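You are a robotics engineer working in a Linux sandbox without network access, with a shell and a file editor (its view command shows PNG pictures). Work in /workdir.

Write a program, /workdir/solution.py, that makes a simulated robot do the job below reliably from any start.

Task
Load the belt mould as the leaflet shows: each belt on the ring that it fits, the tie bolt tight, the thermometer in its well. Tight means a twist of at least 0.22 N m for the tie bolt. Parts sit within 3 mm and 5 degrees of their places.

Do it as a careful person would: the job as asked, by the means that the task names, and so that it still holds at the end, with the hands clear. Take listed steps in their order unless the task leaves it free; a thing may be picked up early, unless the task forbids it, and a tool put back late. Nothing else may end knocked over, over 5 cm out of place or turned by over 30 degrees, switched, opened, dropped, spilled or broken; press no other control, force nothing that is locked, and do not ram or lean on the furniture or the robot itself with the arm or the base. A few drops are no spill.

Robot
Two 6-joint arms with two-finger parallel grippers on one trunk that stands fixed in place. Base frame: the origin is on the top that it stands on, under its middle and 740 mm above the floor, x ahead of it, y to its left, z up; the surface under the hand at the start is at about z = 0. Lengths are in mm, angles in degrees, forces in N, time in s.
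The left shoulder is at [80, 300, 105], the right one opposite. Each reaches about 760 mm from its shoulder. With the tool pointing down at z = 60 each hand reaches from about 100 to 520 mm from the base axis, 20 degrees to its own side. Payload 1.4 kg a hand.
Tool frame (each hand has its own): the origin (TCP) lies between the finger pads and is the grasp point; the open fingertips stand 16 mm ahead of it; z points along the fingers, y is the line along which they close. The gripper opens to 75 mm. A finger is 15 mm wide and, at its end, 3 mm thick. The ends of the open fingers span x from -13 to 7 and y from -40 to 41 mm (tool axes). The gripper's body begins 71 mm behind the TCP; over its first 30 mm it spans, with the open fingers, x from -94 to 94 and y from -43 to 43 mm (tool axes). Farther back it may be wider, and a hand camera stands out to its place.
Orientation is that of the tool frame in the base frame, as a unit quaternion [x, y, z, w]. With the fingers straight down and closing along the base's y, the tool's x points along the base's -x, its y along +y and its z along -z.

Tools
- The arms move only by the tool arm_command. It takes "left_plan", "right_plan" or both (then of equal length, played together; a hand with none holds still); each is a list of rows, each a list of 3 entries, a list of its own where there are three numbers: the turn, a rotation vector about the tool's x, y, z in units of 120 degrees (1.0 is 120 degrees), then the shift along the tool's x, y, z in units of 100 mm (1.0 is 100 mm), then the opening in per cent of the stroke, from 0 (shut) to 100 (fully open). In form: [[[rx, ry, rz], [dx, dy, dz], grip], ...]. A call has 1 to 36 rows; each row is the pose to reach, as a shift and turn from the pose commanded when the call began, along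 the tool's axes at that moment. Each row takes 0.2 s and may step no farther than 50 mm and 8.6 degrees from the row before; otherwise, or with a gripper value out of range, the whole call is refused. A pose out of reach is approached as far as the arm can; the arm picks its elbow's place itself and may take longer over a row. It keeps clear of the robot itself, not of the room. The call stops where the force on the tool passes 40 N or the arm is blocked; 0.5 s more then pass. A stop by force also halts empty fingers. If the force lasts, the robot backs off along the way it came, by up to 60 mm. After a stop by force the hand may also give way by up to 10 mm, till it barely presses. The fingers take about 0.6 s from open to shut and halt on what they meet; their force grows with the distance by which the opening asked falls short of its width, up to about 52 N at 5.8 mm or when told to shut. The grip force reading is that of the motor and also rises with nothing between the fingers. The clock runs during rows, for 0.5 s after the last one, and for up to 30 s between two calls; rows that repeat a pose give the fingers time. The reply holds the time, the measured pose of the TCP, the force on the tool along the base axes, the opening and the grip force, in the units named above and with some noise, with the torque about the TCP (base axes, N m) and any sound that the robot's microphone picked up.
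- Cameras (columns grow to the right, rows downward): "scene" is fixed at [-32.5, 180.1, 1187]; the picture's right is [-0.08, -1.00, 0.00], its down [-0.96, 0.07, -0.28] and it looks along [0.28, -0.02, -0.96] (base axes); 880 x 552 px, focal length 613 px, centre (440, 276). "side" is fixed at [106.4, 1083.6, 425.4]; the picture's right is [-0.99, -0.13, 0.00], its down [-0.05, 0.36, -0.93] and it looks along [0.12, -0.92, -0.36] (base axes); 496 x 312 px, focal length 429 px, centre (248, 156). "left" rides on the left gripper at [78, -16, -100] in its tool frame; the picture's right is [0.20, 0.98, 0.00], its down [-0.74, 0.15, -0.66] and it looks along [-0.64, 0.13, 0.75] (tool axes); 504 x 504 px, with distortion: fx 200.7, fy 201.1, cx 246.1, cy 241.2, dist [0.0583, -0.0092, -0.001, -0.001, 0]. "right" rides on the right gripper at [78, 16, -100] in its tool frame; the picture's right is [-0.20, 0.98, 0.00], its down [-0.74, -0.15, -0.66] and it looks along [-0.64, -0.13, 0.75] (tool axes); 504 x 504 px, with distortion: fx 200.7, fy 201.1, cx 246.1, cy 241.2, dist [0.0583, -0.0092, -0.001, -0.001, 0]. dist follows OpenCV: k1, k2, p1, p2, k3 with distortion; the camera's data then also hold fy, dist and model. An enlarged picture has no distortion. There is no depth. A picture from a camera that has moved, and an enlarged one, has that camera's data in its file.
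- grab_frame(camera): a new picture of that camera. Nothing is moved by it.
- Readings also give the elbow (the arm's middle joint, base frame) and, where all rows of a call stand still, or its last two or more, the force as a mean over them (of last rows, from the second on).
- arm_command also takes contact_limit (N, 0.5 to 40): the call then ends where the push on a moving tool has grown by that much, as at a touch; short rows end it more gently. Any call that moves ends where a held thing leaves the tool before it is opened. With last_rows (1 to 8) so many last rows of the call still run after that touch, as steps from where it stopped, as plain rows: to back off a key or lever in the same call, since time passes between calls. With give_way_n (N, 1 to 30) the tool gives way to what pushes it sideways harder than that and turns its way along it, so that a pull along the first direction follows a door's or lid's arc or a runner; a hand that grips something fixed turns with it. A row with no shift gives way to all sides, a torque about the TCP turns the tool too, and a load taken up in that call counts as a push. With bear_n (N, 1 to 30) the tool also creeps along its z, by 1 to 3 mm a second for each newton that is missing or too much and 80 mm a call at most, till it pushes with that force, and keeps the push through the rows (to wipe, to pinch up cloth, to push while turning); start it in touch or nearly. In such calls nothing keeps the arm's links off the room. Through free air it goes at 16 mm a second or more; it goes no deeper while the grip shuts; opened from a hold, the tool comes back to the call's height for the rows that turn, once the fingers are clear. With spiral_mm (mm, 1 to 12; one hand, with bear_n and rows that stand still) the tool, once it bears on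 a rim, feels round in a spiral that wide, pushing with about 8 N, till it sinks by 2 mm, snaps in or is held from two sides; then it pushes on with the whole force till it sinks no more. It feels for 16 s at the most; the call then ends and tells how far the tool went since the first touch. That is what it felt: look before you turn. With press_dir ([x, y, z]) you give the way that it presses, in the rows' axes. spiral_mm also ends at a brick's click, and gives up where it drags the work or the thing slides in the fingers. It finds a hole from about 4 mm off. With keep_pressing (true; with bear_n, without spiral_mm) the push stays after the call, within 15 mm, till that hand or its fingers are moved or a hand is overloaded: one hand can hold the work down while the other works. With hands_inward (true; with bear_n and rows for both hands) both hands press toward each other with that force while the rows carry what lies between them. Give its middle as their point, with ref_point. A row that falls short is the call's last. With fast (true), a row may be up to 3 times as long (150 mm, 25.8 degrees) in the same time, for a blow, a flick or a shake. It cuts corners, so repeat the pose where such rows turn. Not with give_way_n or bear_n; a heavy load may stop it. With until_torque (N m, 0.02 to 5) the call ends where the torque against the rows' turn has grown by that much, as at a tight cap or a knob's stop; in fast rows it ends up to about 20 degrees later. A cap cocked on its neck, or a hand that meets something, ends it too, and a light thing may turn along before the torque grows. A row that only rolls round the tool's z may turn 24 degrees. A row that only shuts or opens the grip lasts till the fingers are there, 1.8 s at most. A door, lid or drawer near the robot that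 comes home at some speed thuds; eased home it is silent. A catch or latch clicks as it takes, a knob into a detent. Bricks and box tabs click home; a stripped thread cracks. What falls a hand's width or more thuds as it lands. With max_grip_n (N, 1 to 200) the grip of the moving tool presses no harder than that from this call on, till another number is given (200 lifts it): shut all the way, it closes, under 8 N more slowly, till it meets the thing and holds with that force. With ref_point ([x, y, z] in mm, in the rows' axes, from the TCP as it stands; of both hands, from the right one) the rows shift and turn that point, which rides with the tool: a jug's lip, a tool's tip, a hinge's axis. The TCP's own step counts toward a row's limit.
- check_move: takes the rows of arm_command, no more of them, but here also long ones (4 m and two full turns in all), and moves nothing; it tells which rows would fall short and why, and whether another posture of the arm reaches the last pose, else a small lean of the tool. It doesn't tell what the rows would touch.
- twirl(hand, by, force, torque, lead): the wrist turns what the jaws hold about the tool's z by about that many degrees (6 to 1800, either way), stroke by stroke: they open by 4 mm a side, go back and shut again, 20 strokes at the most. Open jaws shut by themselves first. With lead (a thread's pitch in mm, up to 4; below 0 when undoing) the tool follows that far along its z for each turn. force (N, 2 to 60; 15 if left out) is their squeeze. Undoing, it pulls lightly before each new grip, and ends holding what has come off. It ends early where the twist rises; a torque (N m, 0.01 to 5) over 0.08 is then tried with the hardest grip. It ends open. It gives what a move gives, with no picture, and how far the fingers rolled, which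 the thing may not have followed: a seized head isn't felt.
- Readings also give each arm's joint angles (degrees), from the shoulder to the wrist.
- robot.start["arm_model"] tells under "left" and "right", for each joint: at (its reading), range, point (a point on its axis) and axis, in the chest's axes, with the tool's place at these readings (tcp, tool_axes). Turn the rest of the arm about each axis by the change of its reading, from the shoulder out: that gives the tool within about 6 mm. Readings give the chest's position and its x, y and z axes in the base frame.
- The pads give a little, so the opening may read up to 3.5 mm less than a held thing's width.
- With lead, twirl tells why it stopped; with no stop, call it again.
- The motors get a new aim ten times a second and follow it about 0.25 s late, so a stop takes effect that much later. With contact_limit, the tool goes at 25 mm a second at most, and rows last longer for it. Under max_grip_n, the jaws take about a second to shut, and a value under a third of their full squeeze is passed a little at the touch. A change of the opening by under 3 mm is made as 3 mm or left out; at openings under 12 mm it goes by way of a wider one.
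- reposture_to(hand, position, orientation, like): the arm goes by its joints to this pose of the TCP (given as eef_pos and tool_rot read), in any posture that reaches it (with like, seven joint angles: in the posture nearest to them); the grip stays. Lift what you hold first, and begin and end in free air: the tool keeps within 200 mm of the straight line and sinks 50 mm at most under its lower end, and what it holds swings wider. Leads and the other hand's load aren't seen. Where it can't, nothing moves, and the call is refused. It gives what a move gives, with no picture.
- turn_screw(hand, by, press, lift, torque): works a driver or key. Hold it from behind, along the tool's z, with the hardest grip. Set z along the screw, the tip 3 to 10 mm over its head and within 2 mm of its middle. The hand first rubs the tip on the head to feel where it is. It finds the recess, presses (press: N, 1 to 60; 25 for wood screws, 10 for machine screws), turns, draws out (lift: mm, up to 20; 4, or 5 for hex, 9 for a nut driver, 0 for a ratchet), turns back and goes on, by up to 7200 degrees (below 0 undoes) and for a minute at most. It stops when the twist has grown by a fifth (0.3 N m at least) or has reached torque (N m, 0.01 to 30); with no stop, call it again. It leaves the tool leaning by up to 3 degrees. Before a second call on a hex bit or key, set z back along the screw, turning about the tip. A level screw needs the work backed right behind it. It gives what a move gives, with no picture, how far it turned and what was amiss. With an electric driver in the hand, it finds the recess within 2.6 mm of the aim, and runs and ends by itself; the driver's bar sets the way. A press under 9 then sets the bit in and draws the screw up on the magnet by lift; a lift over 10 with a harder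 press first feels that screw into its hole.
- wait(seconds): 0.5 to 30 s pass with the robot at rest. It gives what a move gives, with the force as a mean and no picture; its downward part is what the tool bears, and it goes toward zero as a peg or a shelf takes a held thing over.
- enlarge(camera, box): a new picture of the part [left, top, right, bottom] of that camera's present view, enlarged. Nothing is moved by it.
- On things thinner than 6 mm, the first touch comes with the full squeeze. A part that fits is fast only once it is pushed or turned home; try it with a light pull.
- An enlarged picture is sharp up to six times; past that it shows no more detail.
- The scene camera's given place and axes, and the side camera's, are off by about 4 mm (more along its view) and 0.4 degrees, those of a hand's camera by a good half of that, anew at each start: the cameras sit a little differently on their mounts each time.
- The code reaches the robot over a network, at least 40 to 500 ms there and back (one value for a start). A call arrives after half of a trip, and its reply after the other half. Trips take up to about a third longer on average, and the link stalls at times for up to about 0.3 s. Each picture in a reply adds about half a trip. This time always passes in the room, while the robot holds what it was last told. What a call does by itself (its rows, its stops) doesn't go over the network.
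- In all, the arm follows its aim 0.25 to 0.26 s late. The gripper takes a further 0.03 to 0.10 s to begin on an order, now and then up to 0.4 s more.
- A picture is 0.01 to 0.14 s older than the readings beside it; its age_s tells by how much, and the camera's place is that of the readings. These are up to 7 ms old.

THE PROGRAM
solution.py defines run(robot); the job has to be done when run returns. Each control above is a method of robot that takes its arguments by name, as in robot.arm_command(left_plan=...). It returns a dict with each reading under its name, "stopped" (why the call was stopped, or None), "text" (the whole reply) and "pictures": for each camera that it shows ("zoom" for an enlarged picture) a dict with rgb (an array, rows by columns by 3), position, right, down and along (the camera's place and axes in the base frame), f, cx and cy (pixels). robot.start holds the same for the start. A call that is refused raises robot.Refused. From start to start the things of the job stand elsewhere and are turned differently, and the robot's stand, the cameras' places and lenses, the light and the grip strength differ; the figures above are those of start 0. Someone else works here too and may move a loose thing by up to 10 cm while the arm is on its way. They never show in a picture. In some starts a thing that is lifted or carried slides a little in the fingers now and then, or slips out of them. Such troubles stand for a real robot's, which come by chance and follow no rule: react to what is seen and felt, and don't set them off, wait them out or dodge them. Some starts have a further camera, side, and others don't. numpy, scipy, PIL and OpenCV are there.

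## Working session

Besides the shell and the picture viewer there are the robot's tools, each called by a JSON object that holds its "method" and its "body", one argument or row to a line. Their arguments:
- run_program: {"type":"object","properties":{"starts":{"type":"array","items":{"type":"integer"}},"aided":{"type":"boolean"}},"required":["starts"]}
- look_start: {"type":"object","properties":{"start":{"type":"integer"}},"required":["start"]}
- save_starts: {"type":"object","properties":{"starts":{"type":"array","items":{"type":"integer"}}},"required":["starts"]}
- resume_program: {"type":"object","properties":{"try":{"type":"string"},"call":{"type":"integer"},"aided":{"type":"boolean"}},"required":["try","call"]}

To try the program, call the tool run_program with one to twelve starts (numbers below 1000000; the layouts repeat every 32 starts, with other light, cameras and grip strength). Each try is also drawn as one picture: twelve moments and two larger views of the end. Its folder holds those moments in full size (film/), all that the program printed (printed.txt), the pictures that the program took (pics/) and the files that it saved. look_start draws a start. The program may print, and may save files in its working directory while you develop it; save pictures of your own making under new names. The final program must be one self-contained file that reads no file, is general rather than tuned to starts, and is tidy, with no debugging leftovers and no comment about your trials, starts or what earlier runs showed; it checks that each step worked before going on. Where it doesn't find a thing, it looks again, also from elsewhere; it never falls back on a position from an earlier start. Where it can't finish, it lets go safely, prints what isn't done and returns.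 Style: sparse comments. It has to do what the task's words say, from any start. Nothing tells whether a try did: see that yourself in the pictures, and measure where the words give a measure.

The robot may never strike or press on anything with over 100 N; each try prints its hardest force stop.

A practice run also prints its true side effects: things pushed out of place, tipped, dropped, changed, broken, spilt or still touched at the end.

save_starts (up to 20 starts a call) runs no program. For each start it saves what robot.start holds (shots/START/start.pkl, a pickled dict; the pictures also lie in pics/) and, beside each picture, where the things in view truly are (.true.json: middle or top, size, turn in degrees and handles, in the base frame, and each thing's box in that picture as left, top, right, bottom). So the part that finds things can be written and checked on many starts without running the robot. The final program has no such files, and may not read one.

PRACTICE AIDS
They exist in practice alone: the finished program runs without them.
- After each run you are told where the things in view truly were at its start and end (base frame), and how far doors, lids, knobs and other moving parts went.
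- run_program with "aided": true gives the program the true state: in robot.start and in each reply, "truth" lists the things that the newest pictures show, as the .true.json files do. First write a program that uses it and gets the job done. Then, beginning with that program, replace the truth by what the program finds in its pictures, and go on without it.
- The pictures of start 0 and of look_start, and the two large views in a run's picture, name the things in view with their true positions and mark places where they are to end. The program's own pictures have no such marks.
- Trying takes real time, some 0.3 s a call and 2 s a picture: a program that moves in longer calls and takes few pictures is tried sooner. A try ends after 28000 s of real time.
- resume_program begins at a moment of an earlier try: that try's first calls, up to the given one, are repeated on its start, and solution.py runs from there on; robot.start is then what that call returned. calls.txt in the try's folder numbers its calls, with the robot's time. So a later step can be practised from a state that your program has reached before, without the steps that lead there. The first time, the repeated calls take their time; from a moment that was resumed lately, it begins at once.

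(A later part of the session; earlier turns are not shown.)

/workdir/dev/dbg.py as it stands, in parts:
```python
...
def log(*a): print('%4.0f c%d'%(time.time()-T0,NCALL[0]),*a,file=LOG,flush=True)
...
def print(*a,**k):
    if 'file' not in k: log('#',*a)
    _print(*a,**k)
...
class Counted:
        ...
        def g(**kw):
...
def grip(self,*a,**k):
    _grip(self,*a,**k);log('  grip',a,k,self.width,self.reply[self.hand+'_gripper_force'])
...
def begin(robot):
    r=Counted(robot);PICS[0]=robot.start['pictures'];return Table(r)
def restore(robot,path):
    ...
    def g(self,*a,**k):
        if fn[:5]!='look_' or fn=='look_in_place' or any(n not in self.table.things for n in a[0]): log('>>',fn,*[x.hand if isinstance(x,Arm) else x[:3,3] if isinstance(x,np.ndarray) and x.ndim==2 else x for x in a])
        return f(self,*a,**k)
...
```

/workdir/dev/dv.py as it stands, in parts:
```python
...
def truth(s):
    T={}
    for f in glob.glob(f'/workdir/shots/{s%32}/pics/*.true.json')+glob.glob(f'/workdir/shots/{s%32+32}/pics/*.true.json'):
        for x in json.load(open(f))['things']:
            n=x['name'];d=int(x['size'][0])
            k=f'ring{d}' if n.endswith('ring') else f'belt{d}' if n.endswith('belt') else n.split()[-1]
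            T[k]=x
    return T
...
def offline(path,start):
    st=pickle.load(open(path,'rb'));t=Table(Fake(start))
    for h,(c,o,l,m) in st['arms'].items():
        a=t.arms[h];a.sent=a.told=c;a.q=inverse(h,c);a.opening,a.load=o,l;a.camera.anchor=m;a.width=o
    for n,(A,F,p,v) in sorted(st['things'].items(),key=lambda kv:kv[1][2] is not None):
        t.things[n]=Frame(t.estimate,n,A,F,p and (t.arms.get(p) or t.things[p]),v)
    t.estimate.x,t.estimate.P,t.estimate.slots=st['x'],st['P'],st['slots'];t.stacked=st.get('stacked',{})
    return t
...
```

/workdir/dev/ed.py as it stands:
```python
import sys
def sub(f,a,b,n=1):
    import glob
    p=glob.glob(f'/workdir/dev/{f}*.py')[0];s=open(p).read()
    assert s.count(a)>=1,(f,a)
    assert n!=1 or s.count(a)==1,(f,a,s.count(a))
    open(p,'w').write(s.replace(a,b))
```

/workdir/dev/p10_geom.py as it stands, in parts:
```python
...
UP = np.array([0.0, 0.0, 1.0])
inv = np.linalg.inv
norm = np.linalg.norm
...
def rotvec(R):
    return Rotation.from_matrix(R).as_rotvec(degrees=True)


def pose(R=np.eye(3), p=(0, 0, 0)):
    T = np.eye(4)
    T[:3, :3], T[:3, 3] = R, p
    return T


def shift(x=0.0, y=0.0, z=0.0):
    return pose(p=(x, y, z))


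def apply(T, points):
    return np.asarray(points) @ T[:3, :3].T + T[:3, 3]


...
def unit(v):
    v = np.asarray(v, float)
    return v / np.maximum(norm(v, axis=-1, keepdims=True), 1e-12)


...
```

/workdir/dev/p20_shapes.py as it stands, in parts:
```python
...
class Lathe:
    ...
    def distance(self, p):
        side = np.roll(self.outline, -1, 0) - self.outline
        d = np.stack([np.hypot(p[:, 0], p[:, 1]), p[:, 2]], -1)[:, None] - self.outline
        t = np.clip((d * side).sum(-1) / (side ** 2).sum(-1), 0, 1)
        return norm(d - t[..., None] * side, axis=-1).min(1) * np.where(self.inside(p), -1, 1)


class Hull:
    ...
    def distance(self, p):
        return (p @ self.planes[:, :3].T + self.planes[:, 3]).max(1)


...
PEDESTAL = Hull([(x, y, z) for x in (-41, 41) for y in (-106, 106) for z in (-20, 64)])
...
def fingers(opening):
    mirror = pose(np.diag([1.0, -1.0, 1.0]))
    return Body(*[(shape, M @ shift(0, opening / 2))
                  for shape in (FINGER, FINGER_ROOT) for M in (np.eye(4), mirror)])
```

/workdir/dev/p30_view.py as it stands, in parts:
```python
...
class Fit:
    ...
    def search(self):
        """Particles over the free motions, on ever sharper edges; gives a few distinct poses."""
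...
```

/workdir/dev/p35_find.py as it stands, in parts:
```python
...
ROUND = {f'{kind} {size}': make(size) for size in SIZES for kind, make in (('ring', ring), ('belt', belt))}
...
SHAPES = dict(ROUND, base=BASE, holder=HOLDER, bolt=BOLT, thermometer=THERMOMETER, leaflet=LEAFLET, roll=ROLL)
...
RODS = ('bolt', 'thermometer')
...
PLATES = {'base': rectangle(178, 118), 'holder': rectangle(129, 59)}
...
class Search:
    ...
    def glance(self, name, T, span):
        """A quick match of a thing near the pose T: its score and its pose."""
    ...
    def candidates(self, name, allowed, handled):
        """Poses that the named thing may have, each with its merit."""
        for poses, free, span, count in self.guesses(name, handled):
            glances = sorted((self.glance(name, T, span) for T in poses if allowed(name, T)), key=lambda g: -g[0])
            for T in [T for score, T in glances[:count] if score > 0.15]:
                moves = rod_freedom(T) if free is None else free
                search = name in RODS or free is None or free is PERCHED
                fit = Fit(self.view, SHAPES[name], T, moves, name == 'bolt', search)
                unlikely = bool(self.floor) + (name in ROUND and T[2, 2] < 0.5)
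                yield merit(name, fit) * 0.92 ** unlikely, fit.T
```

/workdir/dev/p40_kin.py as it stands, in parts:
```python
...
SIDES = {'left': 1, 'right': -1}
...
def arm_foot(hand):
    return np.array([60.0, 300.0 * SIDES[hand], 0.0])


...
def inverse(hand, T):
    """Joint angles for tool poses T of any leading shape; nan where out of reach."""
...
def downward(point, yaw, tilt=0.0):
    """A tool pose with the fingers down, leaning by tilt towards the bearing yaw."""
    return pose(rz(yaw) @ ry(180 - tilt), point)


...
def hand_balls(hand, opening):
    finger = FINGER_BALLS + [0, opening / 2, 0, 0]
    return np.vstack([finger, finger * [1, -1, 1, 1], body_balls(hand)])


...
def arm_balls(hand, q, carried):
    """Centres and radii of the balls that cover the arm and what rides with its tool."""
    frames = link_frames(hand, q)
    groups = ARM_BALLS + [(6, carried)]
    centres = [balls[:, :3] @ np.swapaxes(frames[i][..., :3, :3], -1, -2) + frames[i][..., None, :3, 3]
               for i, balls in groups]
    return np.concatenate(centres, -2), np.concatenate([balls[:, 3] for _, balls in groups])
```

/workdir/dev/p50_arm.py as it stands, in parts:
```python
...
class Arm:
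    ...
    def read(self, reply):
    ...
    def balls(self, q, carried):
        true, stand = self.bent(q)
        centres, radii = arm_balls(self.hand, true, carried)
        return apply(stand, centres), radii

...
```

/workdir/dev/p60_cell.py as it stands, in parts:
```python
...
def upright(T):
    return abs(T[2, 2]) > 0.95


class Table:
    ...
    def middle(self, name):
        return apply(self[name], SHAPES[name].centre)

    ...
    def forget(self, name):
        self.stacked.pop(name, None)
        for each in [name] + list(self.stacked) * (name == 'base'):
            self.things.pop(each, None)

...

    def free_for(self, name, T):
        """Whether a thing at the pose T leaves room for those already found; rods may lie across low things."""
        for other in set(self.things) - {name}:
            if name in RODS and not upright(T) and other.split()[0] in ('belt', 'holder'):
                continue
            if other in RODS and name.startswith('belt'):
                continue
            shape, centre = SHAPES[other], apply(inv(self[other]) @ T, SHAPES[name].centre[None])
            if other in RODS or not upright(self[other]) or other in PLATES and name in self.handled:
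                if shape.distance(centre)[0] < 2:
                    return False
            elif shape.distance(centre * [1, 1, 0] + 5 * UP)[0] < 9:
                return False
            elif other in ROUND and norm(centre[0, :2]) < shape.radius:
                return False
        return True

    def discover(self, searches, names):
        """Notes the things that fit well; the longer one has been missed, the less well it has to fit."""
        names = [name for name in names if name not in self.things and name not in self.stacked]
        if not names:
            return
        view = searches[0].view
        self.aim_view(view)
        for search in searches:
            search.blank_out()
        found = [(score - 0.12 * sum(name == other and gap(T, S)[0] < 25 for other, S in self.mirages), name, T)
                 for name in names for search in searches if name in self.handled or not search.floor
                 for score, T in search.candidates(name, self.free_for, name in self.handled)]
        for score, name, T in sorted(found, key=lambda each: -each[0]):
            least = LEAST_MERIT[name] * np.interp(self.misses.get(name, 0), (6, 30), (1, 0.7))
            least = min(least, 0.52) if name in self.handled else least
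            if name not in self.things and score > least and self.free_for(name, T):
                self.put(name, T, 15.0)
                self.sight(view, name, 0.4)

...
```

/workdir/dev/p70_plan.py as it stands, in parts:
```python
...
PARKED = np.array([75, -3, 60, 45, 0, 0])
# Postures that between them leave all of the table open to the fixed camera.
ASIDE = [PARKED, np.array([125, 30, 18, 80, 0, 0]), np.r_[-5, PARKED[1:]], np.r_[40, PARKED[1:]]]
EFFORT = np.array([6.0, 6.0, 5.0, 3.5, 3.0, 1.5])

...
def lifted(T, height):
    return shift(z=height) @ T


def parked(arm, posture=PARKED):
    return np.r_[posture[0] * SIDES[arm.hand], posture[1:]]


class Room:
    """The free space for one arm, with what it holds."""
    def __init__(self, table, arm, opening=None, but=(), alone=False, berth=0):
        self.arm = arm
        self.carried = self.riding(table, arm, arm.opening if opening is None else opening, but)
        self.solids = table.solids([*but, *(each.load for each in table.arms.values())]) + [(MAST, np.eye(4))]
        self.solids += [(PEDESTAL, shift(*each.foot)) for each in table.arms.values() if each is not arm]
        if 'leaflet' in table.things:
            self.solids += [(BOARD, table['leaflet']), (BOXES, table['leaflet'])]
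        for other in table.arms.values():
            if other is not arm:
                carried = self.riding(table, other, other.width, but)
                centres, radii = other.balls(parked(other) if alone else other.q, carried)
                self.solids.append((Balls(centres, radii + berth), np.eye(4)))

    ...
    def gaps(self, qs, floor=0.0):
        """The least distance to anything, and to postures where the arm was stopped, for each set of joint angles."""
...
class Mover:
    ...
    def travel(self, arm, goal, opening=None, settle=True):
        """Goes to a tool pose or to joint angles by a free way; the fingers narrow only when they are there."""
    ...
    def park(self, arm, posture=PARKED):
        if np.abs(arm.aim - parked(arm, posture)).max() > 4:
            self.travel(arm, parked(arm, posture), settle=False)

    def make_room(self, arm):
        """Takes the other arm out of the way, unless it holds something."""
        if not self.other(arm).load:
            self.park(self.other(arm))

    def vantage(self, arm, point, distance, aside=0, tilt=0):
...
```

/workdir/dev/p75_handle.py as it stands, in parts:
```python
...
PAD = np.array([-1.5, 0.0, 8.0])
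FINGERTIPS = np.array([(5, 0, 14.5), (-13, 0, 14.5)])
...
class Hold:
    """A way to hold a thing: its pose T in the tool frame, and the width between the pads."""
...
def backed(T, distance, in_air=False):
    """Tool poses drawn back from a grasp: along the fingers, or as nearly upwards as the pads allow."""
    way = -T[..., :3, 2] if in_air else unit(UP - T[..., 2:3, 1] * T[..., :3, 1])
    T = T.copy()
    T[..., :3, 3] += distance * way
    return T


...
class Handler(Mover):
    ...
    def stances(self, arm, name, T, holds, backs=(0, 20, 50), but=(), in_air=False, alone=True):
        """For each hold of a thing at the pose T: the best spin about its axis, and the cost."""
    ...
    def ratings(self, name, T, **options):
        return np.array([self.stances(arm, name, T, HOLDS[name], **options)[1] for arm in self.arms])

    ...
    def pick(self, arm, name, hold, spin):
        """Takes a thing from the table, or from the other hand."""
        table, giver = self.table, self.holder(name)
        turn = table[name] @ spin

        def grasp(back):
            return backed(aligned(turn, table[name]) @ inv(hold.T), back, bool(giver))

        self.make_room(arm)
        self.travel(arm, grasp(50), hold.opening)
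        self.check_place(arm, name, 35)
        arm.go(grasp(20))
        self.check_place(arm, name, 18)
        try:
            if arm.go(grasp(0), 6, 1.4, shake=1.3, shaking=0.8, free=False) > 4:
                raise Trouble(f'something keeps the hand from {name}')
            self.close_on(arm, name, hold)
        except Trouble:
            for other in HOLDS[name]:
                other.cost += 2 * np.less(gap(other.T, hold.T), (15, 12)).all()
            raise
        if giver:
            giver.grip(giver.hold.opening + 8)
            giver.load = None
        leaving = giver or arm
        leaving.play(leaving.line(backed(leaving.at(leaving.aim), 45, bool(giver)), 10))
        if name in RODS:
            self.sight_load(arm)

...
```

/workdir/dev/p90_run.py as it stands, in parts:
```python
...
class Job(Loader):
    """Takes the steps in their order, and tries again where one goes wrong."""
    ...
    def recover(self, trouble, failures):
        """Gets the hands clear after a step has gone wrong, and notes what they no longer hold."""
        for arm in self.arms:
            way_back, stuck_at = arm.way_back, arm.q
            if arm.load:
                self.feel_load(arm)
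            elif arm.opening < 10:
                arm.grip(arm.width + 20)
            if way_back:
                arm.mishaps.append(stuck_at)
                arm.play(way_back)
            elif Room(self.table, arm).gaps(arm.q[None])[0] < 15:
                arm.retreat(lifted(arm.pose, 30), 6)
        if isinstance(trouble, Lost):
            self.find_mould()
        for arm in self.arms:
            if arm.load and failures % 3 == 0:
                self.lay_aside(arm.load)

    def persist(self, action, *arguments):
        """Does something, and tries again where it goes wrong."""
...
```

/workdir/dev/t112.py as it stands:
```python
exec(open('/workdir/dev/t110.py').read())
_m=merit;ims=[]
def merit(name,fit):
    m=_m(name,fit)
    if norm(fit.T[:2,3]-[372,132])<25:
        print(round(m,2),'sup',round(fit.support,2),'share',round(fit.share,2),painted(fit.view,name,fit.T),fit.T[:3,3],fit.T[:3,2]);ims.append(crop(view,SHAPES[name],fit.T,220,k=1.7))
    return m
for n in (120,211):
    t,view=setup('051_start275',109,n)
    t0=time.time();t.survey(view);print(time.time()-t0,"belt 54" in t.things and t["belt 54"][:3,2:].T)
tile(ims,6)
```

```bash
cd /workdir; cat > dev/ed4.py <<'E'
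from ed import sub
import re
s=open('p60_cell.py').read()
a=s.index('    def free_for(');b=s.index('    def discover(')
s=s[:a]+'''    def free_for(self, name, T, raised=False):
        """Whether a thing at the pose T leaves room for those already found and, if raised, has one to lie on."""
        propped = not raised
        for other in set(self.things) - {name}:
            shape, centre = SHAPES[other], apply(inv(self[other]) @ T, SHAPES[name].centre[None])
            apart, beside = shape.distance(np.vstack([centre, centre * [1, 1, 0] + 5 * UP]))
            propped |= beside < SHAPES[name].bound
            if name in RODS and not upright(T) and other.split()[0] in ('belt', 'holder'):
                continue
            if other in RODS or not upright(self[other]) or other in PLATES and name in self.handled:
                if apart < 2 and not (other in RODS and name.startswith('belt')):
                    return False
            elif beside < 9 or other in ROUND and norm(centre[0, :2]) < shape.radius:
                return False
        return propped

'''+s[b:]
open('p60_cell.py','w').write(s)
sub('p35','''            glances = sorted((self.glance(name, T, span) for T in poses if allowed(name, T)), key=lambda g: -g[0])
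            for T in [T for score, T in glances[:count] if score > 0.15]:
''','''            glances = [self.glance(name, T, span) for T in poses if allowed(name, T, self.floor > 0)]
            for T in [T for score, T in sorted(glances, key=lambda each: -each[0])[:count] if score > 0.15]:
''')
sub('p35','''                unlikely = bool(self.floor) + (name in ROUND and T[2, 2] < 0.5)
''','''                unlikely = 2 * (self.floor > 0) + (name in ROUND and T[2, 2] < 0.5)
''')
# near the other arm's foot
sub('p70','''# Postures that between them leave all of the table open to the fixed camera.
ASIDE = [PARKED, np.array([125, 30, 18, 80, 0, 0]), np.r_[-5, PARKED[1:]], np.r_[40, PARKED[1:]]]
''','''AVERTED = np.array([125, 30, 18, 80, 0, 0])
# Postures that between them leave all of the table open to the fixed camera.
ASIDE = [PARKED, AVERTED, np.r_[-5, PARKED[1:]], np.r_[40, PARKED[1:]]]
SHOULDER_BERTH = 16
''')
sub('p70','''                centres, radii = other.balls(parked(other) if alone else other.q, carried)
''','''                centres, radii = other.balls(parked(other, AVERTED) if alone else other.q, carried)
                radii[0] += SHOULDER_BERTH
''')
sub('p70','''    def make_room(self, arm):
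        """Takes the other arm out of the way, unless it holds something."""
        if not self.other(arm).load:
            self.park(self.other(arm))
''','''    def make_room(self, arm, point):
        """Takes the other arm out of the way of work at a point, unless it holds something."""
        other = self.other(arm)
        if not other.load:
            self.park(other, AVERTED if norm((point - other.foot)[:2]) < 170 else PARKED)
''')
sub('p70','''        self.make_room(arm)
        self.travel(arm, T)
''','''        self.make_room(arm, T[:3, 3])
        self.travel(arm, T)
''')
sub('p75','''        self.make_room(arm)
        self.travel(arm, grasp(50), hold.opening)''','''        self.make_room(arm, table.middle(name))
        self.travel(arm, grasp(50), hold.opening)''')
sub('p75','''        self.make_room(arm)
        self.travel(arm, backed(''','''        self.make_room(arm, T[:3, 3])
        self.travel(arm, backed(''')
sub('p75','''        self.make_room(arm)
        arm.grip(0, max_grip_n=12)''','''        self.make_room(arm, table.middle(name))
        arm.grip(0, max_grip_n=12)''')
sub('p90','''            elif Room(self.table, arm).gaps(arm.q[None])[0] < 15:
''','''            elif arm.pose[2, 3] < 340 and Room(self.table, arm).gaps(arm.q[None])[0] < 15:
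''')
E
cd dev && python ed4.py && cd .. && grep -n make_room dev/p*.py; python dev/t113.py; python dev/t112.py | grep -v sup
```

```text
dev/p70_plan.py:167:    def make_room(self, arm, point):
dev/p70_plan.py:193:        self.make_room(arm, T[:3, 3])
dev/p75_handle.py:166:        self.make_room(arm, table.middle(name))
dev/p75_handle.py:244:        self.make_room(arm, T[:3, 3])
dev/p75_handle.py:272:        self.make_room(arm, table.middle(name))
dev/p80_job.py:32:        self.make_room(arm)
dev/p85_rods.py:70:        self.make_room(arm)
dev/p85_rods.py:85:        self.make_room(arm)
dev/p85_rods.py:114:        self.make_room(arm)
050_start3 88 ring 36 (array([ 284., -221.,   15.]), array([ 0.47, -0.82, -0.34])) (277, -217, 15) 7s
050_start3 100 ring 36 (array([ 284., -221.,   15.]), array([ 0.44, -0.83, -0.35])) (277, -217, 15) 7s
050_start3 161 collar (array([191., 116.,  14.]), array([-0.01,  1.  , -0.02])) (187, 120, 14) 11s
050_start17 66 ring 36 (array([159.,  36.,  15.]), array([ 0.66, -0.66, -0.36])) (160, 33, 15) 6s
050_start17 173 ring 36 (array([159.,  36.,  15.]), array([ 0.67, -0.65, -0.36])) (160, 33, 15) 6s
050_start40 135 collar (array([150., -75.,  14.]), array([ 0.74, -0.67, -0.03])) (156, -76, 14) 6s
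050_start40 307 ring 36 False (323, -78, 15) 9s
050_start9 65 cover (array([331.,  63.,  19.]), array([ 0.7 , -0.71, -0.  ])) (332, 61, 19) 7s
ring 60 (array([ 0.07, -0.05,  0.  ]), 0) 8s
belt 60 (array([ 0.02, -0.01,  0.  ]), 0) 4s
ring 54 (array([0.1 , 0.02, 0.  ]), 0) 8s
belt 54 (array([-0.02,  0.01,  0.  ]), 0) 4s
ring 48 (array([ 0.  , -0.02,  0.  ]), 0) 8s
belt 48 (array([-0.  ,  0.01,  0.  ]), 0) 5s
ring 42 (array([-0.03, -0.04,  0.  ]), 0) 7s
belt 42 (array([-0.05, -0.  ,  0.  ]), 0) 5s
ring 36 (array([0.05, 0.02, 0.  ]), 0) 7s
belt 36 (array([0.  , 0.01, 0.  ]), 0) 5s
cover (array([ 0.59, -0.71,  0.  ]), 0) 6s
collar (array([ 0.  , -0.01,  0.  ]), 0) 4s
bolt (array([ 0.09, -0.14, -0.4 ]), 0) 9s
thermometer (array([-0.02,  0.  ,  0.  ]), 0) 7s
4.84340238571167 [[  0.64   0.     0.77]
 [369.9  131.01  14.06]]
4.854365587234497 [[  0.64   0.     0.77]
 [369.9  130.99  14.05]]
```

```bash
cd /workdir; sed -i 's/        self.make_room(arm)$/        self.make_room(arm, self.table.middle('"'base'"'))/' dev/p80_job.py dev/p85_rods.py; sed -i "s/self.make_room(arm, self.table.middle('base'))/self.make_room(arm, table.middle('base'))/" dev/p80_job.py; sed -i "114s/self.table.middle/table.middle/" dev/p85_rods.py; grep -n make_room dev/p8*.py; cat > dev/t114.py <<'E'
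exec(open('/workdir/dev/dv.py').read())
t=offline('/workdir/runs/051_start277/ck_202.pkl',277);job=Job(t);L,R=job.arms
n='ring 36'
print(job.ratings(n,t[n])[:,:18].round(1))
for k in list(t.things):
    if k not in ('base','leaflet',n) and k not in t.stacked: t.forget(k)
def holds(name,span):
    radius, kind = SHAPES[name].radius, name.split()[0]
    width, force, tips = {'ring': (2 * radius - 8, 30, 11.5), 'belt': (4, 12, 7.5)}.get(kind, (2 * radius, 30, 3.5))
    holds = []
    for tilt in span:
        tool = downward((0, 0, 0), 0, tilt) @ shift(*-PAD)
        tool = lifted(tool, tips - apply(tool, FINGERTIPS)[:, 2].min())
        for aside in (radius - 1.65, 1.65 - radius) if kind == 'belt' else (0,):
            holds.append(Hold(inv(shift(y=aside) @ tool), width, force, abs(tilt - 8) / 40));holds[-1].tilt=tilt
    return holds
for n in ('collar','ring 48','belt 48'):
  H=holds(n,range(-50,71,5));print(n)
  r=SHAPES[n].radius
  for x,y in ((103+r,300),(103+r,230),(103+r,370),(120+r,300),(140+r,300),(60,192-r),(60,408+r),(17-r,300),(0,170),(103+r,400)):
    o=[]
    for a in job.arms:
        c=job.stances(a,n,shift(x,y),H)[1];ok=[h.tilt for h,k in zip(H,c) if k<99]
        o.append((min(ok),max(ok),round(c.min(),1)) if ok else None)
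    print('  ',x,y,o)
E
python dev/t114.py
```

```text
dev/p80_job.py:32:        self.make_room(arm, table.middle('base'))
dev/p85_rods.py:70:        self.make_room(arm, self.table.middle('base'))
dev/p85_rods.py:85:        self.make_room(arm, self.table.middle('base'))
dev/p85_rods.py:114:        self.make_room(arm, table.middle('base'))
[[inf inf inf inf inf inf inf inf inf inf inf inf inf inf inf inf inf inf]
 [inf inf inf inf inf inf inf inf inf inf inf inf inf inf inf inf inf 2.2]]
collar
   117.0 300 [None, None]
   117.0 230 [(-45, -25, np.float64(2.8)), None]
   117.0 370 [None, None]
   134.0 300 [None, None]
   154.0 300 [(-45, -15, np.float64(2.5)), None]
   60 178.0 [None, None]
   60 422.0 [(-30, -30, np.float64(3.7)), None]
   3.0 300 [None, None]
   0 170 [(-45, 10, np.float64(0.4)), None]
   117.0 400 [(-45, 0, np.float64(0.9)), None]
ring 48
   127.0 300 [None, None]
   127.0 230 [(-40, -15, np.float64(2.3)), (-45, -30, np.float64(3.3))]
   127.0 370 [None, None]
   144.0 300 [None, None]
   164.0 300 [(-40, 0, np.float64(0.7)), None]
   60 168.0 [(-30, -10, np.float64(1.8)), (50, 50, np.float64(2.9))]
   60 432.0 [(-30, -10, np.float64(1.2)), None]
   -7.0 300 [None, None]
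   0 170 [(-35, 15, np.float64(0.4)), None]
   127.0 400 [(-50, 5, np.float64(0.6)), None]
belt 48
   127.0 300 [None, None]
   127.0 230 [(-50, 10, np.float64(0.4)), (-40, 50, np.float64(0.7))]
   127.0 370 [(-50, 30, np.float64(0.3)), None]
   144.0 300 [(-50, -5, np.float64(1.0)), (45, 50, np.float64(1.7))]
   164.0 300 [(-50, 35, np.float64(0.3)), (40, 50, np.float64(0.8))]
   60 168.0 [(-50, 35, np.float64(0.3)), (-50, 50, np.float64(1.1))]
   60 432.0 [(-50, 35, np.float64(0.3)), None]
   -7.0 300 [(-45, -45, np.float64(4.4)), None]
   0 170 [(-50, 45, np.float64(0.3)), None]
   127.0 400 [(-50, 45, np.float64(0.3)), None]
```

```bash
cd /workdir; cat >> dev/t114.py <<'E'
print('along the fingers')
_b=backed
def backed(T,d,in_air=False): return _b(T,d,True)
for n in ('collar','ring 36','ring 48'):
  H=holds(n,range(-50,71,5));print(n)
  r=SHAPES[n].radius
  for x,y in ((103+r,300),(103+r,230),(103+r,370),(111+r,300),(120+r,300),(130+r,300),(60,192-r),(60,408+r),(17-r,300)):
    o=[]
    for a in job.arms:
        c=job.stances(a,n,shift(x,y),H)[1];ok=[h.tilt for h,k in zip(H,c) if k<99]
        o.append((min(ok),max(ok),round(c.min(),1)) if ok else None)
    print('  ',x,y,o)
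E
python dev/t114.py | sed -n '/along/,$p'; python - <<'E'
exec(open('/workdir/dev/dv.py').read())
o=[]
for s in range(32):
    if s==26: continue
    T=truth(s);d=sorted((round(min(norm(np.array(x['centre'][:2])-arm_foot(h)[:2]) for h in SIDES)),k) for k,x in T.items())
    o.append((s,d[0]))
print(o)
E
```

```text
along the fingers
collar
   117.0 300 [None, None]
   117.0 230 [(-45, -15, np.float64(2.1)), None]
   117.0 370 [None, None]
   125.0 300 [None, None]
   134.0 300 [None, None]
   144.0 300 [(-45, -25, np.float64(2.3)), None]
   60 178.0 [None, None]
   60 422.0 [(-30, -30, np.float64(3.6)), None]
   3.0 300 [None, None]
ring 36
   121.0 300 [None, None]
   121.0 230 [(-45, -15, np.float64(1.6)), None]
   121.0 370 [None, None]
   129.0 300 [None, None]
   138.0 300 [(-45, -30, np.float64(2.8)), (50, 50, np.float64(4.3))]
   148.0 300 [(-50, -15, np.float64(1.4)), (45, 50, np.float64(3.1))]
   60 174.0 [(-30, -25, np.float64(3.0)), (50, 50, np.float64(4.0))]
   60 426.0 [(-30, -20, np.float64(2.4)), None]
   -1.0 300 [None, None]
ring 48
   127.0 300 [None, None]
   127.0 230 [(-45, -10, np.float64(1.2)), (-45, -25, np.float64(3.2))]
   127.0 370 [None, None]
   135.0 300 [(-35, -35, np.float64(3.8)), None]
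   144.0 300 [(-45, -20, np.float64(1.7)), None]
   154.0 300 [(-50, -15, np.float64(0.9)), None]
   60 168.0 [(-30, -10, np.float64(1.6)), (50, 50, np.float64(2.7))]
   60 432.0 [(-30, -10, np.float64(1.1)), None]
   -7.0 300 [None, None]
[(0, (126, 'ring60')), (1, (152, 'belt54')), (2, (159, 'belt36')), (3, (126, 'ring36')), (4, (162, 'ring60')), (5, (111, 'cover')), (6, (133, 'ring54')), (7, (161, 'thermometer')), (8, (138, 'collar')), (9, (148, 'belt42')), (10, (148, 'belt42')), (11, (164, 'belt54')), (12, (151, 'ring54')), (13, (139, 'ring48')), (14, (127, 'belt60')), (15, (166, 'ring48')), (16, (157, 'cover')), (17, (112, 'ring60')), (18, (144, 'cover')), (19, (118, 'ring36')), (20, (147, 'ring42')), (21, (120, 'ring36')), (22, (131, 'belt54')), (23, (230, 'ring54')), (24, (109, 'collar')), (25, (237, 'belt60')), (27, (159, 'belt36')), (28, (184, 'ring54')), (29, (178, 'ring60')), (30, (113, 'ring48')), (31, (115, 'ring36'))]
```

```bash
cd /workdir; cat > dev/e110.py <<'E'
def run(robot):
    t=begin(robot);arm=t.arms['left'];room=Room(t,arm,40,alone=True);room.solids=[]
    def selfgap(q):
        c,r=arm_balls('left',q,hand_balls('left',40));hand=c[12:]
        ua=(cdist(hand,c[:7])-r[:7]-r[12:,None]);ft=PEDESTAL.distance(hand-arm.foot)-r[12:]
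        return round(ua.min()),int(ua.min(1).argmin()),int(ua.min(0).argmin()),round(ft.min()),int(ft.argmin())
    for az,tilt,z in ((0,-40,22),(0,-25,22),(0,0,22),(0,0,70),(0,-30,70),(45,-35,22),(-45,-35,22),(-90,-25,22),(0,15,22),(-30,0,22)):
        d=np.array([np.cos(np.radians(az)),np.sin(np.radians(az)),0])
        Ts=[downward(arm.foot+d*r+z*UP,az,tilt) for r in [260]+list(range(200,40,-5))]
        rows=[[(rotvec(D[:3,:3])/120).tolist(),(D[:3,3]/100).tolist(),53] for D in inv(arm.told)@np.array(Ts)]
        r=robot.check_move(left_plan=rows);txt=r['text']
        import re
        m=re.search(r'row (\d+)',txt)
        k=int(m.group(1))-1 if m else len(Ts)-1
        q=inverse('left',Ts[k]);log(az,tilt,z,'first short r',round(norm((Ts[k][:3,3]-arm.foot)[:2])),selfgap(q),q.round(),txt[:170].replace('\n',' '))
E
./mk e110
```

```text
(no output)
```

{"method": "run_program", "body": {
  "starts": [23]
}}

```text
start 23: the program ran to its end; ended at 2 s after 10 calls; force stops 0; side effects: none; picture: runs/052_start23/film.png
truly, at the start (base frame, mm): largest mould ring middle [350.0, 143.0, 13.0], turned -89.0 degrees; uncured belt middle [127.0, -55.0, 6.0], turned -49.0 degrees; large mould ring middle [286.0, 255.0, 13.0], turned 176.0 degrees; uncured belt middle [374.0, -181.0, 6.0], turned -23.0 degrees; medium mould ring middle [299.0, 373.0, 13.0], turned 25.0 degrees; uncured belt middle [456.0, -217.0, 6.0], turned 173.0 degrees; small mould ring middle [556.0, 270.0, 13.0], turned 156.0 degrees; uncured belt middle [261.0, -148.0, 6.0], turned 0.0 degrees; smallest mould ring middle [182.0, 33.0, 13.0], turned -94.0 degrees; uncured belt middle [531.0, -284.0, 6.0], turned 92.0 degrees; mould cover middle [411.0, 402.0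, 10.0], turned 101.0 degrees; thrust collar middle [466.0, -3.0, 8.0], turned 174.0 degrees; dial thermometer middle [413.0, -222.0, 12.0], turned -81.0 degrees; tie bolt middle [370.0, -436.0, 12.0], turned -49.0 degrees; bolt holder middle [365.0, -312.0, 45.0], turned -95.0 degrees; mould base middle [305.0, 0.0, 24.0], turned -90.0 degrees
truly, at the end (base frame, mm): largest mould ring middle [350.0, 143.0, 13.0], turned -89.0 degrees; uncured belt middle [127.0, -55.0, 6.0], turned -49.0 degrees; large mould ring middle [286.0, 255.0, 13.0], turned 176.0 degrees; uncured belt middle [374.0, -181.0, 6.0], turned -23.0 degrees; medium mould ring middle [299.0, 373.0, 13.0], turned 25.0 degrees; uncured belt middle [456.0, -217.0, 6.0], turned 173.0 degrees; small mould ring middle [556.0, 270.0, 13.0], turned 156.0 degrees; uncured belt middle [261.0, -148.0, 6.0], turned 0.0 degrees; smallest mould ring middle [182.0, 33.0, 13.0], turned -94.0 degrees; uncured belt middle [531.0, -284.0, 6.0], turned 92.0 degrees; mould cover middle [411.0, 402.0, 10.0], turned 101.0 degrees; thrust collar middle [466.0, -3.0, 8.0], turned 174.0 degrees; dial thermometer middle [413.0, -222.0, 12.0], turned -81.0 degrees; tie bolt middle [370.0, -436.0, 12.0], turned -49.0 degrees; bolt holder middle [365.0, -312.0, 45.0], turned -95.0 degrees; mould base middle [305.0, 0.0, 24.0], turned -90.0 degrees
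```

```bash
cd /workdir; cat runs/052_start23/log.txt
```

```text
   0 c0 0 -40 22 first short r 260 (39, 66, 6, 202, 66) [ 0. 48. 79. 92.  0.  0.] left hand would fall short: row 1, 26, 27, 28, 29, 30, 31, 32, 33 (row 1: joint 4 at its end (1 is at the shoulder); short by 44.0 mm and 16.0 degrees; no clear posture r
   1 c0 0 -25 22 first short r 105 (-23, 66, 1, 53, 5) [  0.   5. 135.  66.   0.   0.] left hand would fall short: row 21, 22, 23, 24, 25, 26, 27, 28, 29, 30, 31, 32, 33 (row 21: the arm would meet the robot's body; short by 7.0 mm and 0.0 degrees; no clear
   2 c0 0 0 22 first short r 160 (-13, 66, 0, 45, 66) [  0. -10. 138.  52.   0.   0.] left hand would fall short: row 10, 11, 12, 13, 14, 15, 16, 17, 18, 19, 20, 21, 22, 23, 24, 25, 26, 27, 28, 29, 30, 31, 32, 33 (row 10: the arm would meet the robot's bod
   2 c0 0 0 70 first short r 130 (-22, 66, 1, 80, 24) [  0. -21. 134.  67.   0.   0.] left hand would fall short: row 16, 17, 18, 19, 20, 21, 22, 23, 24, 25, 26, 27, 28, 29, 30, 31, 32, 33 (row 16: the arm would meet the robot's body; short by 7.0 mm and 0
   3 c0 0 -30 70 first short r 260 (40, 66, 6, 178, 66) [ 0. 36. 83. 92.  0.  0.] left hand would fall short: row 1, 25, 26, 27, 28, 29, 30, 31, 32, 33 (row 1: joint 4 at its end (1 is at the shoulder); short by 31.0 mm and 11.0 degrees; no clear postu
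   3 c0 45 -35 22 first short r 90 (-20, 66, 2, -2, 5) [ 45.  12. 133.  69.   0.   0.] left hand would fall short: row 24, 25, 26, 27, 28, 29, 30, 31, 32, 33 (row 24: the arm would meet the robot's body; short by 3.0 mm and 0.0 degrees; no clear posture rea
   4 c0 -45 -35 22 first short r 90 (-20, 66, 2, -2, 31) [-45.  12. 133.  69.   0.   0.] left hand would fall short: row 24, 25, 26, 27, 28, 29, 30, 31, 32, 33 (row 24: the arm would meet the robot's body; short by 5.0 mm and 0.0 degrees; no clear posture rea
   5 c0 -90 -25 22 first short r 260 (68, 66, 4, 101, 66) [-90.  35.  93.  78.   0.   0.] left hand would fall short: row 1, 2, 3, 4, 5, 6, 7, 8, 9, 10, 11, 12, 13, 14, 15, 16, 17, 18, 19, 20, 21, 22, 23, 24, 25, 26, 27, 28, 29, 30, 31, 32, 33 (row 1: the arm 
   6 c0 0 15 22 first short r 190 (-14, 66, 0, 19, 66) [  0. -19. 143.  41.   0.   0.] left hand would fall short: row 4, 5, 6, 7, 8, 9, 10, 11, 12, 13, 14, 15, 16, 17, 18, 19, 20, 21, 22, 23, 24, 25, 26, 27, 28, 29, 30, 31, 32, 33 (row 4: the arm would mee
   7 c0 -30 0 22 first short r 155 (-18, 66, 0, 45, 66) [-30. -11. 139.  52.   0.   0.] left hand would fall short: row 11, 12, 13, 14, 15, 16, 17, 18, 19, 20, 21, 22, 23, 24, 25, 26, 27, 28, 29, 30, 31, 32, 33 (row 11: the arm would meet the robot's body; s
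```

```bash
cd /workdir; cat > dev/ed5.py <<'E'
from ed import sub
sub('p75','for tilt in range(-35, 51, 5):','for tilt in range(-45, 51, 5):')
sub('p75','''    """Tool poses drawn back from a grasp: along the fingers, or as nearly upwards as the pads allow."""
    way = -T[..., :3, 2] if in_air else unit(UP - T[..., 2:3, 1] * T[..., :3, 1])
''','''    """Tool poses drawn back from a grasp: upwards between the pads; in the air or by a pedestal, along the fingers."""
    cramped = np.any([norm(T[..., :2, 3] - arm_foot(hand)[:2], axis=-1, keepdims=True) < 105 for hand in SIDES], 0)
    way = np.where(in_air | cramped, -T[..., :3, 2], unit(UP - T[..., 2:3, 1] * T[..., :3, 1]))
''')
sub('p70','''axis=-1) - radii[:7]).min(2)
''','''axis=-1) - 0.85 * radii[:7]).min(2)
''')
E
cd dev && python ed5.py && cd .. && sed -i '/^print(.along the fingers.)/,$d' dev/t114.py && sed -i "s/for x,y in ((103+r,300),(103+r,230),(103+r,370),(120+r,300),(140+r,300),(60,192-r),(60,408+r),(17-r,300),(0,170),(103+r,400)):/for x,y in ((103+r,300),(103+r,230),(103+r,370),(110+r,370),(110+r,300),(120+r,300),(60,192-r),(60,185-r),(60,408+r),(17-r,300)):/; s/range(-50,71,5)/range(-45,51,5)/" dev/t114.py && python dev/t114.py; cat dev/e101.py
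```

```text
[[2.3 2.  1.7 1.8 2.4 2.5 inf inf inf inf inf inf inf inf inf inf inf inf]
 [inf inf inf inf inf inf inf inf inf inf inf inf inf inf inf inf inf inf]]
collar
   117.0 300 [None, None]
   117.0 230 [(-45, -5, np.float64(1.1)), None]
   117.0 370 [None, None]
   124.0 370 [(-35, -15, np.float64(1.6)), None]
   124.0 300 [None, None]
   134.0 300 [None, None]
   60 178.0 [(-30, -25, np.float64(3.5)), None]
   60 171.0 [(-35, -10, np.float64(1.2)), None]
   60 422.0 [(-30, -20, np.float64(2.4)), None]
   3.0 300 [None, None]
ring 48
   127.0 300 [None, None]
   127.0 230 [(-45, 0, np.float64(0.5)), (-45, -25, np.float64(3.2))]
   127.0 370 [(-35, -15, np.float64(2.1)), None]
   134.0 370 [(-45, -5, np.float64(1.0)), None]
   134.0 300 [(-45, -20, np.float64(3.4)), None]
   144.0 300 [(-45, -15, np.float64(0.9)), None]
   60 168.0 [(-30, -10, np.float64(1.1)), (50, 50, np.float64(2.9))]
   60 161.0 [(-40, 0, np.float64(0.4)), (-45, 50, np.float64(2.0))]
   60 432.0 [(-30, 0, np.float64(0.6)), None]
   -7.0 300 [None, None]
belt 48
   127.0 300 [None, None]
   127.0 230 [(-45, 30, np.float64(0.3)), (-40, 50, np.float64(0.7))]
   127.0 370 [(-45, 35, np.float64(0.3)), None]
   134.0 370 [(-45, 40, np.float64(0.2)), None]
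   134.0 300 [(-20, -5, np.float64(2.2)), None]
   144.0 300 [(-45, 5, np.float64(0.5)), (45, 50, np.float64(1.7))]
   60 168.0 [(-45, 35, np.float64(0.2)), (-45, 50, np.float64(1.1))]
   60 161.0 [(-45, 45, np.float64(0.2)), (-45, 50, np.float64(1.1))]
   60 432.0 [(-45, 35, np.float64(0.2)), None]
   -7.0 300 [(-45, -25, np.float64(1.3)), None]
def run(robot):
    job=Job(restore(robot,'/workdir/runs/048_start236/ck_190.pkl'));job.table.handled={'ring 42'}
    while 'ring 42' not in job.table.stacked and job.persist(job.take_step): pass
```

```bash
cd /workdir; cat > dev/e111.py <<'E'
def run(robot):
    job=Job(restore(robot,'/workdir/runs/051_start277/ck_202.pkl'));job.table.handled-={'ring 36'}
    while 'ring 36' not in job.table.stacked and NCALL[0]<300 and job.persist(job.take_step): pass
E
./mk e111
```

```text
(no output)
```

{"method": "resume_program", "body": {
  "try": "051_start277",
  "call": 202,
  "aided": true
}}

```text
start 277: the program ran to its end; ended at 661 s after 22 calls; force stops 0; side effects: none; picture: runs/053_start277/film.png
truly, at the start (base frame, mm): largest mould ring middle [505.0, 458.0, 13.0], turned -148.0 degrees; uncured belt middle [164.0, -11.0, 6.0], turned -116.0 degrees; large mould ring middle [207.0, 360.0, 13.0], turned 17.0 degrees; uncured belt middle [245.0, -391.0, 6.0], turned -70.0 degrees; medium mould ring middle [371.0, 289.0, 13.0], turned 130.0 degrees; uncured belt middle [289.0, -276.0, 6.0], turned -14.0 degrees; small mould ring middle [449.0, 213.0, 13.0], turned -8.0 degrees; uncured belt middle [304.0, -125.0, 6.0], turned 87.0 degrees; smallest mould ring middle [167.0, 246.0, 13.0], turned 5.0 degrees; uncured belt middle [411.0, 25.0, 6.0], turned -88.0 degrees; mould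 cover middle [310.0, 544.0, 10.0], turned 82.0 degrees; thrust collar middle [328.0, 486.0, 8.0], turned 110.0 degrees; dial thermometer middle [400.0, -415.0, 34.0], turned 127.0 degrees; tie bolt middle [427.0, -186.0, 18.0], turned -59.0 degrees; bolt holder middle [455.0, -230.0, 45.0], turned -90.0 degrees; mould base middle [305.0, 100.0, 24.0], turned -90.0 degrees
truly, at the end (base frame, mm): largest mould ring middle [305.0, 100.0, 31.0], turned 151.0 degrees; uncured belt middle [305.0, 99.0, 32.0], turned -86.0 degrees; large mould ring middle [305.0, 99.0, 52.0], turned -73.0 degrees; uncured belt middle [305.0, 99.0, 53.0], turned 21.0 degrees; medium mould ring middle [306.0, 99.0, 73.0], turned 90.0 degrees; uncured belt middle [306.0, 99.0, 74.0], turned 38.0 degrees; small mould ring middle [305.0, 99.0, 94.0], turned -39.0 degrees; uncured belt middle [305.0, 99.0, 95.0], turned 104.0 degrees; smallest mould ring middle [305.0, 99.0, 115.0], turned -59.0 degrees; uncured belt middle [411.0, 25.0, 6.0], turned -88.0 degrees; mould cover middle [310.0, 544.0, 10.0], turned 82.0 degrees; thrust collar middle [328.0, 486.0, 8.0], turned 110.0 degrees; dial thermometer middle [400.0, -415.0, 34.0], turned 127.0 degrees; tie bolt middle [427.0, -186.0, 18.0], turned -59.0 degrees; mould base middle [305.0, 100.0, 24.0], turned -90.0 degrees; leaflet middle [646.0, 100.0, 133.0], turned -90.0 degrees
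```

```bash
cd /workdir; grep -v ' see ' runs/053_start277/log.txt | cut -c1-170 | head -30; cat > dev/e111.py <<'E'
def run(robot):
    job=Job(restore(robot,'/workdir/runs/051_start275/ck_109.pkl'))
    while 'belt 54' not in job.table.stacked and NCALL[0]<220 and job.persist(job.take_step): pass
E
./mk e111
```

```text
 740 c202 checkpoint 202
 740 c202 >> stack ring 36
 740 c202 plan ring 36 0.2s direct [0.1 0.2] stations 0
 741 c202 pick ring 36 right axis [-0.8  0.  -0.6] at [14.3  0.  21.3]
 765 c206   settle right 1 err [-0.7 -0.9 -0.9] 0.2 q [ 70.  48.  60.  41.  44. -47.] F [-1.0, -0.8, 0.0] w 40.3 dr [ 0.   0.   0.   0.1  0.1 -0.1]
 779 c208   settle right 3 err [ 0.1 -0.4  0.6] 0.1 q [ 72.  51.  58.  38.  42. -44.] F [1.0, 0.7, 0.0] w 40.3 dr [ 0. -0.  0.  0.  0. -0.]
 783 c210   settle right 4 err [-1.1 -0.3 -1.4] 0.4 q [ 74.  54.  56.  36.  42. -43.] F [-1.0, -1.9, 0.1] w 40.3 dr [ 0. -0.  0.  0.  0. -0.]
 785 c211   settle right 1 err [-1.3  1.1  1.8] 0.1 q [ 74.  54.  55.  36.  42. -43.] F [1.6, 4.9, 0.2] w 40.3 dr [ 0. -0.  0.  0.  0. -0.]
 789 c212   settle right 1 err [-0.9  0.  -0. ] 0.1 q [ 74.  54.  56.  36.  42. -43.] F [-1.1, -1.4, -0.3] w 40.3 dr [ 0. -0.  0.  0.  0. -0.]
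 791 c213   grip (0,) {'max_grip_n': 30} 26.9 27.9
 793 c214   TRUE smallest mould 0 [133. 290.  13.] -> [154. 266.  31.] tilt 1
 805 c216   TRUE smallest mould 0 [154. 266.  31.] -> [302. 102. 136.] tilt 1
 810 c217   TRUE smallest mould 0 [302. 102. 136.] -> [304. 100. 138.] tilt 1
 810 c217   settle right 1 err [-2.2 -0.2 -3.4] 0.9 q [ 56.   8. 101.  22.   5.  -1.] F [0.3, 1.0, -0.6] w 26.6 dr [ 0.   0.1  0.   0.3  0.1 -0. ]
 818 c219   TRUE smallest mould 0 [304. 100. 138.] -> [306.  99. 123.] tilt 0
 818 c219   settle right 3 err [-0.  -0.7 -0.8] 0.4 q [ 56.   8. 105.  18.   4.  -1.] F [0.6, 2.0, 0.5] w 26.6 dr [ 0.   0.1  0.   0.3  0.  -0. ]
 838 c221   TRUE smallest mould 0 [306.  99. 123.] -> [305.  99. 116.] tilt 0
 838 c221   settle right 4 err [-0.4 -0.1  1.1] 0.1 q [ 57.   8. 106.  16.   4.  -1.] F [0.1, -0.6, 0.8] w 26.6 dr [ 0.   0.1  0.   0.3  0.  -0. ]
 840 c222   grip (np.float64(40.0),) {} 39.8 0.0
 845 c223   settle right 5 err [-0.   0.7  0.7] 0.1 q [ 56.   8. 101.  22.   4.  -1.] F [-0.3, 1.3, 0.1] w 39.8 dr [0.  0.1 0.  0.3 0.  0. ]
 846 c224 ring 36 right seated True [-0.3 -0.2  0. ]
```

{"method": "resume_program", "body": {
  "try": "051_start275",
  "call": 109,
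  "aided": true
}}

```text
start 275: the program ran to its end; ended at 380 s after 30 calls; force stops 0; side effects: none; picture: runs/054_start275/film.png
truly, at the start (base frame, mm): largest mould ring middle [446.0, 235.0, 13.0], turned -71.0 degrees; uncured belt middle [303.0, 27.0, 6.0], turned 39.0 degrees; large mould ring middle [296.0, 513.0, 13.0], turned 20.0 degrees; uncured belt middle [588.0, -170.0, 6.0], turned 179.0 degrees; medium mould ring middle [452.0, 525.0, 13.0], turned 105.0 degrees; uncured belt middle [198.0, -155.0, 6.0], turned -108.0 degrees; small mould ring middle [438.0, 106.0, 13.0], turned -171.0 degrees; uncured belt middle [394.0, 7.0, 6.0], turned -131.0 degrees; smallest mould ring middle [143.0, 216.0, 13.0], turned 110.0 degrees; uncured belt middle [291.0, -187.0, 6.0], turned -179.0 degrees; mould cover middle [313.0, 595.0, 10.0], turned -40.0 degrees; thrust collar middle [327.0, 408.0, 8.0], turned -108.0 degrees; dial thermometer middle [406.0, -78.0, 34.0], turned -58.0 degrees; tie bolt middle [220.0, -31.0, 12.0], turned 82.0 degrees; mould base middle [305.0, 200.0, 24.0], turned -90.0 degrees; bolt holder middle [455.0, -130.0, 45.0], turned -90.0 degrees
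truly, at the end (base frame, mm): largest mould ring middle [305.0, 200.0, 31.0], turned -81.0 degrees; uncured belt middle [304.0, 200.0, 32.0], turned 59.0 degrees; large mould ring middle [305.0, 200.0, 52.0], turned -40.0 degrees; uncured belt middle [304.0, 200.0, 53.0], turned -159.0 degrees; medium mould ring middle [452.0, 525.0, 13.0], turned 105.0 degrees; uncured belt middle [198.0, -155.0, 6.0], turned -108.0 degrees; small mould ring middle [438.0, 106.0, 13.0], turned -171.0 degrees; uncured belt middle [394.0, 7.0, 6.0], turned -131.0 degrees; smallest mould ring middle [143.0, 216.0, 13.0], turned 110.0 degrees; uncured belt middle [291.0, -187.0, 6.0], turned -179.0 degrees; mould cover middle [313.0, 595.0, 10.0], turned -40.0 degrees; thrust collar middle [327.0, 408.0, 8.0], turned -108.0 degrees; dial thermometer middle [406.0, -78.0, 34.0], turned -58.0 degrees; tie bolt middle [220.0, -31.0, 12.0], turned 82.0 degrees; mould base middle [305.0, 200.0, 24.0], turned -90.0 degrees; leaflet middle [650.0, 215.0, 133.0], turned -91.0 degrees
```

```bash
cd /workdir; ./mk e0; python -c "import solution"; awk 'length>120' dev/p*.py
```

```text
(no output)
```

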